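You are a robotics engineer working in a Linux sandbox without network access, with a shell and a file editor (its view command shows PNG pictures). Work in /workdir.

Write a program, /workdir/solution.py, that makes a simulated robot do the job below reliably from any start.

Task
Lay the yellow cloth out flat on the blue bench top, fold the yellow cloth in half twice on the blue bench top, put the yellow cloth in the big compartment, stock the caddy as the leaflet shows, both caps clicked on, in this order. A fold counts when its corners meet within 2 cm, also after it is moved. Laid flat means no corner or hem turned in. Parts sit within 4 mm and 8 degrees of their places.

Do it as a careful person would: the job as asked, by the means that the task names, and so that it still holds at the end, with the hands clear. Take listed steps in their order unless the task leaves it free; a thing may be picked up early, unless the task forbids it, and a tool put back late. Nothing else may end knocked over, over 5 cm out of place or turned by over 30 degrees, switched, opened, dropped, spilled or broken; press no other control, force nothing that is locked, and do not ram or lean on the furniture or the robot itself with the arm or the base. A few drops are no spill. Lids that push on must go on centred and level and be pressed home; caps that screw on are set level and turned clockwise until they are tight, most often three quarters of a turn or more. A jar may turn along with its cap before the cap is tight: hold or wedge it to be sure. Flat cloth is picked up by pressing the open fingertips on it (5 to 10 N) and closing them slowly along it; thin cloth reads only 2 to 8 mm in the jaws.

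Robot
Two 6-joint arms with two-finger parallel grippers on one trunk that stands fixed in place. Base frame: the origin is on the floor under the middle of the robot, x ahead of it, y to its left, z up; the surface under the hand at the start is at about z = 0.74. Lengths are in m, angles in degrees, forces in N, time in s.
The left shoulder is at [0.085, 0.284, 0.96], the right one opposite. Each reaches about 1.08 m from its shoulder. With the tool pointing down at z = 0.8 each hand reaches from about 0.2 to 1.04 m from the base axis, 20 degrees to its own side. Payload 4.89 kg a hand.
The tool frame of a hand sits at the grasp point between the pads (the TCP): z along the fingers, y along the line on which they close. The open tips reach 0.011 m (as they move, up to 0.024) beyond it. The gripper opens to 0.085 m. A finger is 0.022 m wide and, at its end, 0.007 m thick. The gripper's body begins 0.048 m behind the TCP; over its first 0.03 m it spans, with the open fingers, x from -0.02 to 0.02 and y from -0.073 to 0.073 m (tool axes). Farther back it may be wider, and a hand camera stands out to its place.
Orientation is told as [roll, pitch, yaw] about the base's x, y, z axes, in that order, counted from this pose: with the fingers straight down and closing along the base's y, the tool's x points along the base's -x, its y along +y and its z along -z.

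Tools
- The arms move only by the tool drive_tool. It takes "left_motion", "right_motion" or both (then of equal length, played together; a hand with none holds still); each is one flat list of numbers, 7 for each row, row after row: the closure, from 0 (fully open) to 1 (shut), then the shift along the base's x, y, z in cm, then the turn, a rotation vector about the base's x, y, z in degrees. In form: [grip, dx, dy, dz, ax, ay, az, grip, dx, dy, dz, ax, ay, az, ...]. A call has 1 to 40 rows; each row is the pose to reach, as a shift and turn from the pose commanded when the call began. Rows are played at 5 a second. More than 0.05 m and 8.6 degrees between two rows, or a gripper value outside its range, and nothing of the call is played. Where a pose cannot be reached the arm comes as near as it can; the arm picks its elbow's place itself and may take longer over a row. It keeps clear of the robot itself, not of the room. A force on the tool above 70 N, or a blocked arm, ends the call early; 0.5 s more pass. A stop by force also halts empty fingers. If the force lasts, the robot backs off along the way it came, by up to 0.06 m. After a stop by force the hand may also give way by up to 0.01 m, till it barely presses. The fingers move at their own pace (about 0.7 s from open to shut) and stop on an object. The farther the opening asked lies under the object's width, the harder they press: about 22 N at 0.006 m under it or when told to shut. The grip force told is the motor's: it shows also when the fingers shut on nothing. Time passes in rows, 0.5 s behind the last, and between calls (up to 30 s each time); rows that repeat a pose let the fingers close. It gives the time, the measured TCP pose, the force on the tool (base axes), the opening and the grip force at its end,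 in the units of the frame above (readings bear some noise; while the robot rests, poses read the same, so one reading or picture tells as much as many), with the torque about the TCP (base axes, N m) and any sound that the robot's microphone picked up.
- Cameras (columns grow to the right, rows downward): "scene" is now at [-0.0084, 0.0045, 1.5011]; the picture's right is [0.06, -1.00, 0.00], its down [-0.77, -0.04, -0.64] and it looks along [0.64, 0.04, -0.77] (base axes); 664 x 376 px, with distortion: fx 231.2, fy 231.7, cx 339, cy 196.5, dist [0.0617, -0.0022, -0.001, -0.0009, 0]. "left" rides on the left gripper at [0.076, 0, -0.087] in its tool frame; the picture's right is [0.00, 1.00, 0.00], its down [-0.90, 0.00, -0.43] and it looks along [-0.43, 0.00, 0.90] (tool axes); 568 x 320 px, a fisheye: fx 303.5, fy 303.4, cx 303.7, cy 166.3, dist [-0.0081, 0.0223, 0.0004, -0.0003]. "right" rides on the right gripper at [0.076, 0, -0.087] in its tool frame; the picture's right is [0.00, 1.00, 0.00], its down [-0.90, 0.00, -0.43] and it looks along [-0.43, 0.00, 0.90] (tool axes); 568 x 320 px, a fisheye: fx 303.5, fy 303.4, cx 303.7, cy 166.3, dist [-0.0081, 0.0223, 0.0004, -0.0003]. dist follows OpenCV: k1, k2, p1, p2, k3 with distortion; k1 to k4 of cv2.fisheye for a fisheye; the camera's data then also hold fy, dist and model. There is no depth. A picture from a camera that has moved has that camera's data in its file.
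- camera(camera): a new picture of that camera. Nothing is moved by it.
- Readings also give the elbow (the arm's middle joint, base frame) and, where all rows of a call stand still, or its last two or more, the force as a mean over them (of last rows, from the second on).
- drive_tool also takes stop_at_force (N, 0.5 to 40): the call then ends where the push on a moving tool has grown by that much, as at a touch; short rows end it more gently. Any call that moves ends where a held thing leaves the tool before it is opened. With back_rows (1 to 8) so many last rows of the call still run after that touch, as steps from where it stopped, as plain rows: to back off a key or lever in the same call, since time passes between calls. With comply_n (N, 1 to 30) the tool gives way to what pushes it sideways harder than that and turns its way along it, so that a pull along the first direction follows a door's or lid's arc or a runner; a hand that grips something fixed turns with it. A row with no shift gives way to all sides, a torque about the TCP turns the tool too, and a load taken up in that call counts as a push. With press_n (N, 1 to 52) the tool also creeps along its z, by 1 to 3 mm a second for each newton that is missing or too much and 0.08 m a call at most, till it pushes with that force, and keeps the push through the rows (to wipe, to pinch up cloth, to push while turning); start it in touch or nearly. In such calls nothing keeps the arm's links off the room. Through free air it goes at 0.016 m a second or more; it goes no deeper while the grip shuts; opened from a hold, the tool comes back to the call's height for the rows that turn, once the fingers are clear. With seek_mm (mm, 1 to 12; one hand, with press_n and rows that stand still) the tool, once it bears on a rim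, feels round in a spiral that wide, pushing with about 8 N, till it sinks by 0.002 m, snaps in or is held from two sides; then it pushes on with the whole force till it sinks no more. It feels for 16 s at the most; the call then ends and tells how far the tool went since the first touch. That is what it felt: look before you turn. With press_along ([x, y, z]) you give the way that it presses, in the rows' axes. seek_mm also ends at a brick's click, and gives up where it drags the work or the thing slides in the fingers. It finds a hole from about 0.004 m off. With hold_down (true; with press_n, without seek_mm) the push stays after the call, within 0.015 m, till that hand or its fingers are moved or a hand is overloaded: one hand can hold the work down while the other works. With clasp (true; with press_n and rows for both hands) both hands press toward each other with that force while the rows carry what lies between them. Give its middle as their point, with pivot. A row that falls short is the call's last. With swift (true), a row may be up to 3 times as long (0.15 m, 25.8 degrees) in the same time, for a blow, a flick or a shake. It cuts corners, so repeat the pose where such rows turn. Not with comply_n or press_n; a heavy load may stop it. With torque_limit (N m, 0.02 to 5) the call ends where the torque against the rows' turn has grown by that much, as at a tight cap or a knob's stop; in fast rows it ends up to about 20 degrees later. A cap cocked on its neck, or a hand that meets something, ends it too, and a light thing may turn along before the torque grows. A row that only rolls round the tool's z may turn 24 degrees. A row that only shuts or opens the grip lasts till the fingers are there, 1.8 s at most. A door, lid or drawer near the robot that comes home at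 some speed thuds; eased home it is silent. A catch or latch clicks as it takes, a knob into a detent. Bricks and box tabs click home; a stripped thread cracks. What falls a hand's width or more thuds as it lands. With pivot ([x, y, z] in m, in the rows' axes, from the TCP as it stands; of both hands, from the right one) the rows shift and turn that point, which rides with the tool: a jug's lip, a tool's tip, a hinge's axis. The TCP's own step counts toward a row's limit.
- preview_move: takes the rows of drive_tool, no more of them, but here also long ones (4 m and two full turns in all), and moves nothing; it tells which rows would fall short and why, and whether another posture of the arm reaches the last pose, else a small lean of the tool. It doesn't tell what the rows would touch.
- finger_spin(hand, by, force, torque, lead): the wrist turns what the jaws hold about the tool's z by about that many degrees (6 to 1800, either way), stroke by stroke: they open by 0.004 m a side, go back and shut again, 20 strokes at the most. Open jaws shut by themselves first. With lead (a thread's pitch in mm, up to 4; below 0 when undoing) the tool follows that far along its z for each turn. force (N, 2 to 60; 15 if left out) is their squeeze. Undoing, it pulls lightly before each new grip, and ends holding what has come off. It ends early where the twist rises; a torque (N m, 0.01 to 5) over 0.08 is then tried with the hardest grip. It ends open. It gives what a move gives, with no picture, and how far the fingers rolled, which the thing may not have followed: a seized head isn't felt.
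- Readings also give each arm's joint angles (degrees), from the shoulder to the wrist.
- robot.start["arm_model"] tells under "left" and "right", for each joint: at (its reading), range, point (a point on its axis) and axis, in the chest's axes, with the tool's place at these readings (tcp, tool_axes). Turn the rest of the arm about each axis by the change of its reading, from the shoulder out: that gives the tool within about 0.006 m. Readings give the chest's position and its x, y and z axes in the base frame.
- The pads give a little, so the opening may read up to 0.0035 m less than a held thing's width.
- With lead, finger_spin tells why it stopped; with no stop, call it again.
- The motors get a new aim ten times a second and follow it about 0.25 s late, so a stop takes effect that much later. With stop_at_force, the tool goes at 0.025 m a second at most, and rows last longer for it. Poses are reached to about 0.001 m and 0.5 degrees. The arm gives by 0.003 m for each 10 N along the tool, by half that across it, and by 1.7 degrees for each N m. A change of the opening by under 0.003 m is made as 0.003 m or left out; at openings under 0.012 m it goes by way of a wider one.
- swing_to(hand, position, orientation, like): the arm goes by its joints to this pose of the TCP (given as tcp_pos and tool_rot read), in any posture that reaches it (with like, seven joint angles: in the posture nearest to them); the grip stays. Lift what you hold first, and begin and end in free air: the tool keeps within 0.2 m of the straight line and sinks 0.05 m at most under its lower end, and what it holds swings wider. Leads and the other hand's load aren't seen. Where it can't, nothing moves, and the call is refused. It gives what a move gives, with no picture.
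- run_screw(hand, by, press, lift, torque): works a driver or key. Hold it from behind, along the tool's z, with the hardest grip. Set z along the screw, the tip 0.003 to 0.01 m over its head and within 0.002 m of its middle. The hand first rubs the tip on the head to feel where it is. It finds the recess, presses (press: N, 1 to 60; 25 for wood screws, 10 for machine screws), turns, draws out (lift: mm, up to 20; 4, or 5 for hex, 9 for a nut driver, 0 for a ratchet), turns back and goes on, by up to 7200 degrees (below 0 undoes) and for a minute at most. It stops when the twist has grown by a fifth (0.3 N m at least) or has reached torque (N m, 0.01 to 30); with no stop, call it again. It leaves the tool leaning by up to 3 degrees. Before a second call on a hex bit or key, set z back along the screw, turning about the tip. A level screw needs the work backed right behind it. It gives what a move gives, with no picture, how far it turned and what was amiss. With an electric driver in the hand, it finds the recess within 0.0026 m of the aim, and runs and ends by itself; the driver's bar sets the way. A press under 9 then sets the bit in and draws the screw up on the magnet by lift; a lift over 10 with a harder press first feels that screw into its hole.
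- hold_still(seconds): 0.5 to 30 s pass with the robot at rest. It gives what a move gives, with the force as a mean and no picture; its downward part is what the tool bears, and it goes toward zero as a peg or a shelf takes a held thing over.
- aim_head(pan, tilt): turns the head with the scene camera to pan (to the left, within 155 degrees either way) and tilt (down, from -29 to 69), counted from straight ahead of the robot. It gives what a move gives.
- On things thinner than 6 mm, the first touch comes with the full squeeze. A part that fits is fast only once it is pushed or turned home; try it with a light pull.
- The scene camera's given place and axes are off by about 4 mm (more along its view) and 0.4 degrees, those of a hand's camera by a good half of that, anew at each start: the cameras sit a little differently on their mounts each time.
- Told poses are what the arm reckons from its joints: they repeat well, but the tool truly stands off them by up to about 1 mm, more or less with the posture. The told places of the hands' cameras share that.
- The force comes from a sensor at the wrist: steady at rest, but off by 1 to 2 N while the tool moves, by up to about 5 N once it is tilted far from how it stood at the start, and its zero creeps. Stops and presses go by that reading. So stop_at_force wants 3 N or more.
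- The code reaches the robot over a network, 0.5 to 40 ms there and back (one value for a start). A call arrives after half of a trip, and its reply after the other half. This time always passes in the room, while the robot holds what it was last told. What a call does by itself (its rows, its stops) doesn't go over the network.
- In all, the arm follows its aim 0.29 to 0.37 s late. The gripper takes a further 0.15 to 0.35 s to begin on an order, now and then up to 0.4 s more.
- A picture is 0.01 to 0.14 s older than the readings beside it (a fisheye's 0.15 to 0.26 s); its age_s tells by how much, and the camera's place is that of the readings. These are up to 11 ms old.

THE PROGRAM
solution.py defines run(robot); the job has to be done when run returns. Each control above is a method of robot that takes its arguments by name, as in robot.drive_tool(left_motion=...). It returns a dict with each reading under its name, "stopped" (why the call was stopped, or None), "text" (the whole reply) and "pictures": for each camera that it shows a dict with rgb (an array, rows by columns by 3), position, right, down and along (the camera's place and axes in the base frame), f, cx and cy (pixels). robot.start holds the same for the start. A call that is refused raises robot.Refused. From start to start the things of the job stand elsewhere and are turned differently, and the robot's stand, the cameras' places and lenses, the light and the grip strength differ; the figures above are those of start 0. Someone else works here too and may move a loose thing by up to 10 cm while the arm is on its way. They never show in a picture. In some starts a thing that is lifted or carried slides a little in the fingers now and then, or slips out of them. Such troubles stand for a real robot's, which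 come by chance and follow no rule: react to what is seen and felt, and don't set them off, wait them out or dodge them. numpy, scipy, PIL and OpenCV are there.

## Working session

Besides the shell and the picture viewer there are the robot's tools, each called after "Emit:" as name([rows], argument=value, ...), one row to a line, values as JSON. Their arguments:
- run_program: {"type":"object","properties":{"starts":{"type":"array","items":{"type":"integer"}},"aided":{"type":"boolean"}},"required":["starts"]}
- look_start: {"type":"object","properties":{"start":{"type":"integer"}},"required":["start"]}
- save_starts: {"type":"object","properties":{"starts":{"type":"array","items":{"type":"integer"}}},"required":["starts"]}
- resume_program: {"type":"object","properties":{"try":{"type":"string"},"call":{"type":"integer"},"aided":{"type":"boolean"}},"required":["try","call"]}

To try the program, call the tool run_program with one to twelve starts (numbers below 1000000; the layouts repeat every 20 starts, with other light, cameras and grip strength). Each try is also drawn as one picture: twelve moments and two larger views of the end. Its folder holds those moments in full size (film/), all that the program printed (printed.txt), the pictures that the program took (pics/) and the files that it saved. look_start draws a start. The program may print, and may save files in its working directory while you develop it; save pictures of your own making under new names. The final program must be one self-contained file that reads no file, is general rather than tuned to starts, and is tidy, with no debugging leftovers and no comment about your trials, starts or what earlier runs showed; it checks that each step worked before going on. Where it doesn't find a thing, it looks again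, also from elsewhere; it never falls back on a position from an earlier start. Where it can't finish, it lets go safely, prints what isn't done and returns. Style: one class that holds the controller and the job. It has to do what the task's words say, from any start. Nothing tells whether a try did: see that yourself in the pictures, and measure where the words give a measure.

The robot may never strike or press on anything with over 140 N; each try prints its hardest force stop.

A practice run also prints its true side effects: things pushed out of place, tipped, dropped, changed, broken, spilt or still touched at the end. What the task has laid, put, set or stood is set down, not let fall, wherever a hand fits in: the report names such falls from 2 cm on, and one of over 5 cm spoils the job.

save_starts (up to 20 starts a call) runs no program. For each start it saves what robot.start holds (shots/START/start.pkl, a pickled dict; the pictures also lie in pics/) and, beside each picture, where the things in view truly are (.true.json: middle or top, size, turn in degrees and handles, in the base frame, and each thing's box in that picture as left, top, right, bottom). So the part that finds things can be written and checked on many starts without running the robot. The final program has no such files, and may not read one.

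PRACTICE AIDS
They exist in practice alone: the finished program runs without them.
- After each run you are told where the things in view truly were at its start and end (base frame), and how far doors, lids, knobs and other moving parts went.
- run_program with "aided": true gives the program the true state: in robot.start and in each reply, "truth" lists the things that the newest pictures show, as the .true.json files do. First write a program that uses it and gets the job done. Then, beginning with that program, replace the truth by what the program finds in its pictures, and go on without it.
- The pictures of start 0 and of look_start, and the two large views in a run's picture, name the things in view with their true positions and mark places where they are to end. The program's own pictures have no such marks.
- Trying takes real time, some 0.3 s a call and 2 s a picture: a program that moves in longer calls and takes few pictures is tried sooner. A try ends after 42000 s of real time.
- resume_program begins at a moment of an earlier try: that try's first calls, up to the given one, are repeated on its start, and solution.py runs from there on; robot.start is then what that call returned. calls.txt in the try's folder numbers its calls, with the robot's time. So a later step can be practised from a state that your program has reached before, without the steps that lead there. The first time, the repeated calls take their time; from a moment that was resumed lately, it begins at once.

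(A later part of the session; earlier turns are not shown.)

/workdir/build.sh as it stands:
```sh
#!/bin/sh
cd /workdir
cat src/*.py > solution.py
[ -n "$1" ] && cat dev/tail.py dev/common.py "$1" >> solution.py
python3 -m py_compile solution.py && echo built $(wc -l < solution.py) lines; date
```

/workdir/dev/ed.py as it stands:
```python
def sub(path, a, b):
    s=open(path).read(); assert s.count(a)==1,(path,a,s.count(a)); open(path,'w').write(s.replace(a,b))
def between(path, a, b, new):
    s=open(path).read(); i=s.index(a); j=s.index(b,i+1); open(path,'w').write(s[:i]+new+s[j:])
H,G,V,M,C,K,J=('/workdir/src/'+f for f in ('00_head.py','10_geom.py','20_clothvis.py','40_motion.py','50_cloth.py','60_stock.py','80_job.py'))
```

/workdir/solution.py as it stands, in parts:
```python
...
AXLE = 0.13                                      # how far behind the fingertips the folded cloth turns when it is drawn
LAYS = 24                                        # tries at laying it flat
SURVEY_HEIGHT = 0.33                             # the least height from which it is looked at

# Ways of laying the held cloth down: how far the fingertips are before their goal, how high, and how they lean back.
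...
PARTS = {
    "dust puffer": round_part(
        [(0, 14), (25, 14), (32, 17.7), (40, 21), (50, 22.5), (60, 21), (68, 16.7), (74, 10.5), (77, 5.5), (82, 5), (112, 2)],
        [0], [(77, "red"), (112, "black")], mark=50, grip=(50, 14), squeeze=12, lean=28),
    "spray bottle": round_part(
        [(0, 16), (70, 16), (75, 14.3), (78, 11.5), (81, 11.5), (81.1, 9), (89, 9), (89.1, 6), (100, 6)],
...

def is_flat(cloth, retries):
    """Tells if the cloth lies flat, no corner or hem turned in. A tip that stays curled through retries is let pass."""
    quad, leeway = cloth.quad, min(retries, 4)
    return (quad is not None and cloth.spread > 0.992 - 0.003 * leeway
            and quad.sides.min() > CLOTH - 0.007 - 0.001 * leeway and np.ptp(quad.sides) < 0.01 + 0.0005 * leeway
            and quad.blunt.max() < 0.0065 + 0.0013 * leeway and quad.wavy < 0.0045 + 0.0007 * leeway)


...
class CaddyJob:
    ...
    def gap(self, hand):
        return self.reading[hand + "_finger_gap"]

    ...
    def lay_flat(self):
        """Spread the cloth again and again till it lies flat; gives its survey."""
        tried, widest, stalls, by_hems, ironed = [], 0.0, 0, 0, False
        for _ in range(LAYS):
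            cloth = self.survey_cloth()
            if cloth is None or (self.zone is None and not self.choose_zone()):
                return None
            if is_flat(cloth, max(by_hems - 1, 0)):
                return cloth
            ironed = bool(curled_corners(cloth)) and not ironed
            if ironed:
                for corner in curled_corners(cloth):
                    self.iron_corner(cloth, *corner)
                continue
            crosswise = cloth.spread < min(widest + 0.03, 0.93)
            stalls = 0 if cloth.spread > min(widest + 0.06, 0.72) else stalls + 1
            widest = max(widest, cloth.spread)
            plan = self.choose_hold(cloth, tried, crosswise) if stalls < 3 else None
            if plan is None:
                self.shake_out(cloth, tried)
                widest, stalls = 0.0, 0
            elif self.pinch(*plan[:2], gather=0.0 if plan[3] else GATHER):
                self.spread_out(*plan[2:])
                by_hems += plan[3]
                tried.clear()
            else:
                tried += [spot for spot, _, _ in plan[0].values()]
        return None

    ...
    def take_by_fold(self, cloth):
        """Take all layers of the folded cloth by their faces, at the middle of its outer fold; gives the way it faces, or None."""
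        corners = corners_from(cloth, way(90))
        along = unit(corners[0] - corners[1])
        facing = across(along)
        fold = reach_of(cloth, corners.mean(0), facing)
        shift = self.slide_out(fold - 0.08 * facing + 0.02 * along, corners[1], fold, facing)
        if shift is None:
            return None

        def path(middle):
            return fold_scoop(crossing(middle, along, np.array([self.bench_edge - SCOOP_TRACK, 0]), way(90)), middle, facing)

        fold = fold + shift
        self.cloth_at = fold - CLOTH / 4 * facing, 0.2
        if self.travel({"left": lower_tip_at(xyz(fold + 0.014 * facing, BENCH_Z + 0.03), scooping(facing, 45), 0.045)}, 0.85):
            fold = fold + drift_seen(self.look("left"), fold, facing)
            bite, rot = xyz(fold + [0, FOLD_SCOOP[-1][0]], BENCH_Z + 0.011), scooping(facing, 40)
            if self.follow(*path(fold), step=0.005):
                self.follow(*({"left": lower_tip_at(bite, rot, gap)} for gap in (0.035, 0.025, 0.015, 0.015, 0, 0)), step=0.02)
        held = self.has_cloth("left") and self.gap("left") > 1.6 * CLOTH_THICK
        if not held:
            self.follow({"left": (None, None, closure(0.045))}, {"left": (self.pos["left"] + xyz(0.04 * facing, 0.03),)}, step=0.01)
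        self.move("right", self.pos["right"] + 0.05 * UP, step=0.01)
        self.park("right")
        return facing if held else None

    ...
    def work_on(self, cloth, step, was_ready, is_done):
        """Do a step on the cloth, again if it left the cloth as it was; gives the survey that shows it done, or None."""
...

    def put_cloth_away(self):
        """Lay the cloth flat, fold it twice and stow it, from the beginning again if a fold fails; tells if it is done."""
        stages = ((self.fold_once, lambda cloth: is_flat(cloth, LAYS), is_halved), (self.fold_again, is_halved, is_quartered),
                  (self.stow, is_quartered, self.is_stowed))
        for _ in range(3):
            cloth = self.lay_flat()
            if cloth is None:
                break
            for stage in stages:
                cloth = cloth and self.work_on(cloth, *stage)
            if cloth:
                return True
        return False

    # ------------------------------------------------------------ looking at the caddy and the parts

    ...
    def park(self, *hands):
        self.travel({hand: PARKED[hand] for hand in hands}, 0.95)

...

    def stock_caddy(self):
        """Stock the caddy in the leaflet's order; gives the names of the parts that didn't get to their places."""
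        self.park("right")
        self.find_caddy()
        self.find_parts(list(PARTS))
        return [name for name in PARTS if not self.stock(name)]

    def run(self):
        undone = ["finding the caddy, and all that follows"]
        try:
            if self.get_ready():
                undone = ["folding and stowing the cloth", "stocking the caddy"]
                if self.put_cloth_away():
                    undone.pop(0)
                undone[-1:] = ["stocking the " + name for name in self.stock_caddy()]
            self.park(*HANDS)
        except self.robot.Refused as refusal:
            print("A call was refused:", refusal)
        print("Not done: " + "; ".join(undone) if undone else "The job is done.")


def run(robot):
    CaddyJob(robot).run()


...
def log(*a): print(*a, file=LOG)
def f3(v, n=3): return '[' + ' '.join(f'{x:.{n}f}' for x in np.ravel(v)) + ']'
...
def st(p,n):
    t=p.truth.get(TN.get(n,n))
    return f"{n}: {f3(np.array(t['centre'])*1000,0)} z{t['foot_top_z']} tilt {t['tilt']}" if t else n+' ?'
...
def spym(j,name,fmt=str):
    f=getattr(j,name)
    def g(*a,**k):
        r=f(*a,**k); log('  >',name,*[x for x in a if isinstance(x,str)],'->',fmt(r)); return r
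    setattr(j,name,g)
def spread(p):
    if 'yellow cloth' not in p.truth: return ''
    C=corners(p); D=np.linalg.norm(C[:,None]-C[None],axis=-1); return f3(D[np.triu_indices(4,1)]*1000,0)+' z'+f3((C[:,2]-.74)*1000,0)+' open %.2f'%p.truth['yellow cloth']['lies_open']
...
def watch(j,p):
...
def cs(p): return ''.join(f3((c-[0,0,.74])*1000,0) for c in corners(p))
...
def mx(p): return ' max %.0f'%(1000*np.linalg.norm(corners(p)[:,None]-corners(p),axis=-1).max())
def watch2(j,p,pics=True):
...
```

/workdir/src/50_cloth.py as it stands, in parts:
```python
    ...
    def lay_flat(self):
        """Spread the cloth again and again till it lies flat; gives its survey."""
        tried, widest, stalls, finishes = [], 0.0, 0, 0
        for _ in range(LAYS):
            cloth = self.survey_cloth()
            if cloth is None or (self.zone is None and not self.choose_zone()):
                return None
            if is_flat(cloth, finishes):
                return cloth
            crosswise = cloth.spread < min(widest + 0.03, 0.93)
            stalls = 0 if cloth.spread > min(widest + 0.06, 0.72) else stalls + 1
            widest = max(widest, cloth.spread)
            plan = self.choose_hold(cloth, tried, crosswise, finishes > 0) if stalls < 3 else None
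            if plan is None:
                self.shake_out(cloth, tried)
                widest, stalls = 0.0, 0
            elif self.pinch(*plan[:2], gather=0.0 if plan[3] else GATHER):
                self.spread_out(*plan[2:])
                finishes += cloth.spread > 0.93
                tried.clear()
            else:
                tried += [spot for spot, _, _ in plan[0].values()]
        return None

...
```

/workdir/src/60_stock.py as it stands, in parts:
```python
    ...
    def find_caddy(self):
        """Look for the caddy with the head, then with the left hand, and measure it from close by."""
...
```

```bash
cd /workdir && python3 - <<'EOF'
exec(open('/workdir/dev/ed.py').read())
between(V,'def is_flat','    return (quad is not None and cloth.spread','''def is_flat(cloth, leeway):
    """Tells if the cloth lies flat, no corner or hem turned in; the more leeway, the more its tips may curl."""
    quad = cloth.quad
''')
sub(H,'LAYS = 24                                        # tries at laying it flat\n','''LAYS = 24                                        # tries at laying it flat
CURLED, DOG_EARED = 4, 10                        # leeways for a cloth that is flat but for curled tips, or for a turned corner
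''')
sub(C,'''            if is_flat(cloth, finishes):
''','''            if is_flat(cloth, min(finishes, CURLED) if finishes < 9 else DOG_EARED):
''')
sub(C,'''"""Spread the cloth again and again till it lies flat; gives its survey."""''','''"""Spread the cloth again and again till it lies flat, or as flat as it will; gives its survey."""''')
s=open(C).read(); i=s.index('    def put_cloth_away')
open(C,'w').write(s[:i]+'''    def put_cloth_away(self):
        """Lay the cloth flat, fold it twice and stow it, from the beginning again if a step fails; gives what isn't done."""
        steps = {"folding the cloth once": (self.fold_once, lambda cloth: is_flat(cloth, DOG_EARED), is_halved),
                 "folding it again": (self.fold_again, is_halved, is_quartered),
                 "putting it in the big compartment": (self.stow, is_quartered, self.is_stowed)}
        for _ in range(3):
            cloth = flat = self.lay_flat()
            undone = [] if flat and is_flat(flat, CURLED) else ["laying the cloth flat"]
            for name, step in steps.items():
                cloth = cloth and self.work_on(cloth, *step)
                undone += [] if cloth else [name]
            if cloth or not flat:
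                break
        return undone
''')
between(J,'    def stock_caddy','        self.park("right")\n        self.find_caddy()','''    def stock_caddy(self):
        """Stock the caddy in the leaflet's order; gives what isn't done."""
''')
sub(J,'return [name for name in PARTS if not self.stock(name)]','return ["stocking the " + name for name in PARTS if not self.stock(name)]')
sub(J,'''                undone = ["folding and stowing the cloth", "stocking the caddy"]
                if self.put_cloth_away():
                    undone.pop(0)
                undone[-1:] = ["stocking the " + name for name in self.stock_caddy()]
''','''                undone = ["folding and stowing the cloth", "stocking the caddy"]
                undone[:1] = self.put_cloth_away()
                undone[-1:] = self.stock_caddy()
''')
EOF
cat > dev/x35.py <<'EOF'
def exp(j, p):
    p.show=False; watch(j,p); watch2(j,p,False)
    spym(j,'slide_out',lambda r:'RES '+('None' if r is None else f3(r*1000,0))+cs(p)); spym(j,'take_by_fold',lambda r:'RES %.1f '%(j.gap('left')*1e3)+cs(p))
    wo=j.work_on
    def work(c,step,*a):
        r=wo(c,step,*a); log('RES',r is not None,cs(p),mx(p)); return r
    j.work_on=work; sk=j.stock
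    def stock(n):
        r=sk(n); log('RES',r,st(p,n)); return r
    j.stock=stock; lf=j.lay_flat
    def lay():
        r=lf(); log('RES flat' if r else 'RES notflat',spread(p)); return r
    j.lay_flat=lay; ch=j.choose_hold
    def hold(*a):
        if time.time()-p.t0>5000: raise SystemError('too long')
        return ch(*a)
    j.choose_hold=hold
    j.run()
EOF
python3 -m pyflakes solution.py 2>/dev/null | head; ./build.sh dev/x35.py; cat src/60_stock.py | sed -n 1,300p
```

```text
built 1985 lines
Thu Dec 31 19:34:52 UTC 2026

    # ------------------------------------------------------------ looking at the caddy and the parts

    def empty_holes(self):
        return [name for name in HOLES if name not in self.stocked]

    def view_from(self, hand, spot, height, yaw=0.0):
        """A picture with the hand upright, so high over the bench that a spot shows above the fingertips."""
        pos = xyz(spot + way(yaw) * (0.076 - 0.17 * (height + 0.087)), BENCH_Z + height)
        self.travel({hand: (pos, within_reach(hand, pos, yawed(yaw)), 0.0)}, 0.94)
        return self.look(hand)

    def find_caddy(self):
        """Look for the caddy with the head, then with the left hand, and measure it from close by."""
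        spots = [(x, y) for x in (0.55, 0.75) for y in (0.15, 0.4, -0.1)]
        rough = self.caddy if self.caddy is not None else spot_caddy(self.look("scene"), (0.65, 0.1), (0.35, 0.6))
        for spot in ([] if rough is None else [placed(rough, INSERT_AT)]) + spots:
            view = self.view_from("left", np.array(spot), 0.3)
            rough = spot_caddy(view, spot, 0.25)
            if rough is None:
                continue
            view = self.view_from("left", placed(rough, INSERT_AT), 0.22)
            frame, _, share = fit_caddy([view], rough, self.empty_holes(), 0.008)
            if share > 0.4:
                self.caddy = frame
                return True
        return False

    def calibrate(self, hand):
        """Learn how a hand's camera sits, from pictures of the insert's holes at several heights and yaws."""
        views = [self.view_from(hand, placed(self.caddy, INSERT_AT), *stand) for stand in CALIBRATION_STANDS[hand]]
        frame, trim, share = fit_caddy(views, self.caddy, self.empty_holes(), 0.008, calibrate=True)
        if share > 0.6:
            self.trim[hand] = self.trim[hand] + trim
            if hand == "left":
                self.caddy = frame
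                self.white = np.median([insert_colour(trimmed(view, trim), frame) for view in views], 0)
        return share > 0.6

    def far_side(self):
        """The direction across the caddy that leads away from the robot."""
        side = way(self.caddy[2] + 90)
        return side * np.sign(side @ self.caddy[:2])

    def floor_at(self, spot):
        """The height of what a part would stand on."""
        for frame, middle, half, z in ((self.caddy, INSERT_AT, INSERT_HALF, INSERT_TOP),
                                       (self.caddy, (0, 0), CADDY_HALF, CADDY_FLOOR + 0.008),
                                       (self.tray, (0, 0), TRAY_HALF, TRAY_FLOOR)):
            if frame is not None and (np.abs(seen_from(frame, spot) - middle) < half).all():
                return z
        return BENCH_Z

    def locate(self, name, views, grid):
        """The likeliest pose of a part that doesn't clash with the others, and its likeness."""
        part = PARTS[name]

        def fits(height, count, fit):
            spots = colour_peaks(views, part.colour, grid, TRAY_FLOOR + height, radius_at(part, part.mark), count)
            found = [fit(spot, self.floor_at(spot)) for spot in spots]
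            return [(pose, score) for pose, score in found if not any(
                dist(middle_of(part, pose)[:2], middle_of(PARTS[other], known)[:2]) < 0.4 * (part.width + PARTS[other].width)
                for other, known in self.parts.items())]

        found = fits(part.mark, 8, lambda spot, z: settle(views, part, (xyz(spot, z), UP), 0.004 + part.width / 3))
        best = max([score for _, score in found], default=0)
        if best < (0.65 if name in CAP_SEATS else 0.42):
            lying = fits(part.width / 2, 4, lambda spot, z: settle_lying(views, part, spot, z))
            found += [(pose, score) for pose, score in lying if score > 0.42]
        return max(found, key=lambda fit: fit[1], default=(None, 0))

    def find_parts(self, names):
        """Look along the front of the caddy for these parts, then round it; tells if all were found."""
        far, middle = self.far_side(), self.caddy[:2]
        front = middle - 0.19 * far
        rounds = [[(front + across(far) * aside - far * back, height) for aside, back, height in stands] for stands in (
            ((-0.19, 0.03, 0.24), (-0.06, 0.06, 0.24), (0.06, 0.02, 0.24), (0.19, 0.06, 0.24)),
            ((0.3, 0.04, 0.3), (0.12, 0.09, 0.2), (0.0, -0.03, 0.2), (-0.12, 0.09, 0.2), (-0.3, 0.04, 0.3)),
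            ((-0.35, -0.17, 0.3), (-0.15, -0.13, 0.3), (0.0, -0.17, 0.3), (0.15, -0.13, 0.3), (0.35, -0.17, 0.3)))]
        for name in names:
            self.parts.pop(name, None)
        views = []
        for stands in rounds:
            views += [study(self.view_from("left", *stand), self.white) for stand in stands]
            if len(views) == len(stands) or self.tray is None:
                self.tray = spot_tray(views, front)
            grid = make_grid(np.mean([spot for spot, _ in stands], 0), (0.2, 0.52), 0.003)
            for name in sorted(set(names) - set(self.parts), key=lambda name: (PARTS[name].colour == "white", name)):
                pose, score = self.locate(name, views, grid)
                if score > 0.33:
                    self.parts[name] = pose
            if set(names) <= set(self.parts):
                return True
        return False

    def measure(self, name, pose, reach, view=None, **options):
        """A part's pose in the left camera's picture, within a reach of where it should be; None if it isn't there."""
        view = view or study(self.look("left"), self.white)
        pose, score = settle([view], PARTS[name], pose, reach, **options)
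        return pose if score > 0.24 else None

    def obstacles(self, *ignored):
        """Points on the parts, the tray, the caddy and the leaflet that stands behind it."""
        points = [mantle(PARTS[name], pose, np.linspace(0, PARTS[name].height, 12), 16)[0].reshape(-1, 3)
                  for name, pose in self.parts.items() if name not in ignored]
        points += [at_height(placed(self.caddy, rectangle(CADDY_HALF)), z) for z in (CADDY_RIM, CADDY_RIM - 0.015)]
        points += [at_height(placed(self.caddy, make_grid(INSERT_AT, INSERT_HALF, 0.012).xy.reshape(-1, 2)), INSERT_TOP)]
        if self.tray is not None:
            points += [at_height(placed(self.tray, rectangle(np.subtract(TRAY_HALF, wall))), TRAY_RIM) for wall in (0, 0.003)]
        far = self.far_side()
        points += [[xyz(self.caddy[:2] + far * (0.12 + 0.37 * up) + across(far) * aside, BENCH_Z + up)
                    for up in np.arange(0.09, 0.28, 0.02) for aside in np.arange(-0.3, 0.31, 0.02)]]
        return np.vstack(points)

    # ------------------------------------------------------------ stocking the caddy

    def best_pose(self, choices, opening, floor, obstacles):
        """Of (cost, positions, rotation) for the left hand, the one that has the most room for the least cost."""
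        obstacles = obstacles[np.linalg.norm(obstacles[:, :2] - choices[0][1][0][:2], axis=1) < 0.35]
        best = (-np.inf, None, None)
        for cost, places, rot in sorted(choices, key=lambda choice: choice[0]):
            if best[0] > 0.012 - cost:
                break
            room = min(hand_clearance(obstacles, pos, rot, opening) for pos in places)
            worth = min(room, 0.004) + min(room, 0.012) / 1.5 - cost
            worth -= 10 * max(floor + 0.0015 - hand_points(places[0], rot, opening)[:, 2].min(), 0)
            worth -= max(0.02 - arm_slack("left", xyz(places[-1], 0.96), rot), 0)
            best = max(best, (worth, places, rot), key=lambda choice: choice[0])
        return best[1:]

    def choose_grasp(self, name):
        """The left hand's pose for taking a part: upright from any side, or leaning over the top of a lying one."""
        part, (foot, axis) = PARTS[name], self.parts[name]
        if axis[2] > 0.7:
            turns = [(2e-5 * abs(yaw), yawed(yaw) * pitched(part.lean)) for yaw in range(-100, 101, 10)]
        else:
            turns = [(1e-4 * (60 - lean), yawed(heading(axis)) * pitched(lean)) for lean in (60, 50, 40)]
        grip = foot + part.grip * axis
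        choices = [(cost + 0.2 * abs(aside) + 0.3 * less,
                    [grip + rot.apply([aside, 0, tip_reach(part.width) - part.depth + less])], rot)
                   for cost, rot in turns for aside in (0, -0.005, 0.005)
                   for less in np.arange(0, 0.0061 if axis[2] > 0.7 else 0.0141, 0.002)]
        return self.best_pose(choices, part.width + 0.011, self.floor_at(foot[:2]), self.obstacles(name))

    def holds(self, name):
        return abs(self.gap("left") - PARTS[name].width + PARTS[name].squeeze / 2) < PARTS[name].squeeze / 2 + 0.003 and (
            self.reading["left_grasp_force"] > 2)

    def pick_up(self, name):
        """Take a part with the left hand; gives its pose in the hand's axes, or None."""
        part, opening = PARTS[name], closure(PARTS[name].width + 0.011)
        for _ in range(3):
            planned = self.parts[name]
            (pos,), rot = self.choose_grasp(name)
            top = max(planned[0][2] + part.height * planned[1][2], planned[0][2] + part.width / 2)
            above = (top + 0.015 - hand_points(pos, rot, part.width)[:, 2].min()) * UP
            self.travel({"left": (pos + above, rot, opening)}, 0.91)
            pose = self.measure(name, planned, 0.025)
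            if pose is None:
                break
            self.parts[name] = pose
            if dist(pose[0], planned[0]) > 0.005:
                continue
            pos = pos + pose[0] - planned[0]
            down = self.follow({"left": (pos + 0.9 * above,)}, {"left": (pos,)}, step=0.005, stop_at_force=6)
            close_by = self.measure(name, pose, 0.012)
            if down and close_by and dist(close_by[0], pose[0]) < 0.003:
                self.follow(*[{"left": (None, None, closure(part.width - part.squeeze))}] * 2)
                pos, rot = self.measured("left")
                if self.holds(name) and self.move("left", pos + 0.02 * UP, step=0.007) and self.holds(name):
                    return rot.inv().apply([(pose[0] + close_by[0]) / 2 - pos, pose[1]])
                self.move("left", grip=opening)
            self.move("left", pos + above, step=0.02)
        self.parts.pop(name)
        return None

    def seat_of(self, name):
        """Where a part's foot belongs, and the height at which it meets its hole or neck."""
        if name in CAP_SEATS:
            base, seat = CAP_SEATS[name]
            return self.parts[base][0] + seat * UP, CADDY_FLOOR + PARTS[base].height
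        return xyz(placed(self.caddy, HOLES[name][:2]), CADDY_FLOOR), INSERT_TOP

    def carry_over(self, name, hold, seat, rim):
        """Take the held part, upright and from the roomiest side, to where the camera sees past it to its seat."""
        choices = []
        for yaw in range(-110, 111, 10):
            rot = yawed(yaw) * pitched(-math.degrees(math.atan2(hold[1][0], hold[1][2])))
            home, sight = seat - rot.apply(hold[0]), rot.apply([0.3, 0, -1])
            above = home + (max(rim + 0.05, 0.87) - seat[2]) * UP
            camera = above + rot.apply(CAMERA_AT)
            aside = seat - camera - sight * (rim - camera[2]) / sight[2]
            choices.append((2e-5 * abs(yaw), [home, home + 0.03 * UP, above, above + xyz(aside, 0)], rot))
        places, rot = self.best_pose(choices, PARTS[name].width + 0.011, BENCH_Z,
                                     self.obstacles(name, *CAP_SEATS.get(name, ())))
        return self.travel({"left": (places[-1], rot)}, 0.878 + places[0][2] - seat[2]) and self.holds(name)

    def take_aim(self, name, hold):
        """Measure the held part and its hole or neck in one picture; gives the hold anew, None if the seat is gone."""
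        view = study(self.look("left"), self.white)
        if name in CAP_SEATS:
            base = CAP_SEATS[name][0]
            pose = self.measure(base, self.parts[base], 0.005, view, floor=INSERT_TOP)
            if pose is None:
                return None
            self.parts[base] = pose
        else:
            frame, _, share = max((fit_caddy([view], self.caddy, self.empty_holes(), reach) for reach in (0.003, 0.009)),
                                  key=lambda fit: fit[2])
            if share < 0.3:
                return None
            self.caddy = frame
        pos, rot = self.measured("left")
        pose = self.measure(name, (pos + rot.apply(hold[0]), UP), 0.006, view, directions=(rot.apply([0, 1, 0]), UP))
        if pose is None:
            return hold
        foot = pose[0] if name in CAP_SEATS else xyz(pose[0], pos[2] + rot.apply(hold[0])[2])
        return np.array([rot.inv().apply(foot - pos), hold[1]])

    def lower_in(self, name, hold):
        """Lower the held part into its hole or onto its neck, trying round about if it bears on the rim."""
        seat, rim = self.seat_of(name)
        home, depth = seat - self.rot["left"].apply(hold[0]), rim - seat[2]
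        rings = [0.0013 * way(angle) for angle in (0, 180, 60, 240, 120, 300)] + [0.0026 * way(15 + 150 * k) for k in range(12)]
        for aside in [np.zeros(2)] + rings:
            goal = home + xyz(aside, 0)
            above = goal + (depth + 0.005) * UP
            self.follow({"left": (xyz(goal, max(self.pos["left"][2], above[2])),)}, {"left": (above,)}, step=0.015)
            self.move("left", goal - 0.004 * UP, step=0.002, stop_at_force=5)
            height = self.measured("left")[0][2] - home[2]
            if not self.holds(name) or height < (0.0045 if name in CAP_SEATS else depth / 2):
                return self.holds(name)
            if name not in CAP_SEATS:
                home[2] += min(height - depth, 0)
        return False

    def release(self, name):
        part = PARTS[name]
        self.move("left", grip=closure(part.width + 0.011))
        self.move("left", self.pos["left"] + (part.height - part.grip + part.depth + 0.022) * UP, step=0.015)

    def put_back(self, name, hold):
        """Stand the held part where it was taken from."""
        spot = middle_of(PARTS[name], self.parts[name])[:2]
        foot = xyz(spot, self.floor_at(spot))
        if self.carry_over(name, hold, foot, foot[2]):
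            home = foot - self.rot["left"].apply(hold[0])
            self.follow({"left": (xyz(home, self.pos["left"][2]),)}, {"left": (home + 0.03 * UP,)}, step=0.02)
            self.move("left", home - 0.006 * UP, step=0.003, stop_at_force=4)
        self.release(name)
        self.parts[name] = foot, UP

    def in_place(self, name, view=None):
        """Tells if the left camera sees a part standing where it belongs."""
        seat = self.seat_of(name)[0]
        pose = self.measure(name, (seat, UP), 0.008, view, floor=INSERT_TOP)
        if pose is None or dist(pose[0], seat) > (0.0035 if name in CAP_SEATS else 0.007):
            return False
        self.parts[name] = pose
        return True

    def click_on(self, name):
        """Press on a seated cap with the shut fingertips, harder and harder, till it clicks."""
        clicks = self.clicks
        top = self.parts[name][0] + (PARTS[name].height + TIP) * UP
        self.follow({"left": (top + 0.015 * UP, yawed(yaw_of(self.rot["left"])), 1.0)}, {"left": (None, None, 1.0)})
        self.move("left", top + 0.003 * UP, step=0.004)
        for force in (10, 22, 36, 52, 52):
            if self.clicks == clicks:
                self.drive({"left": [(1.0, self.pos["left"], self.rot["left"])] * 6}, press_n=force, press_along=[0, 0, -1])
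        self.move("left", self.pos["left"] + 0.035 * UP, step=0.012)
        return self.clicks > clicks

    def stock(self, name):
        """Bring one part to its place in the caddy; tells if it is there, and clicked on if it is a cap."""
        if name in CAP_SEATS and CAP_SEATS[name][0] not in self.stocked:
            return False
        for _ in range(5):
            if name not in self.parts and not self.find_parts([name]):
                return False
            hold = self.pick_up(name)
            if hold is None:
                continue
            clicks, aimed = self.clicks, None
            if self.carry_over(name, hold, *self.seat_of(name)):
                aimed = self.take_aim(name, hold)
            if aimed is not None and self.lower_in(name, aimed):
                self.release(name)
                if self.in_place(name):
                    self.stocked.add(name)
                    return name not in CAP_SEATS or self.clicks > clicks or self.click_on(name)
                self.parts.pop(name)
            elif self.holds(name):
                self.put_back(name, hold)
                self.find_caddy()
            else:
                self.release(name)
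                self.parts.pop(name)
        return False
```

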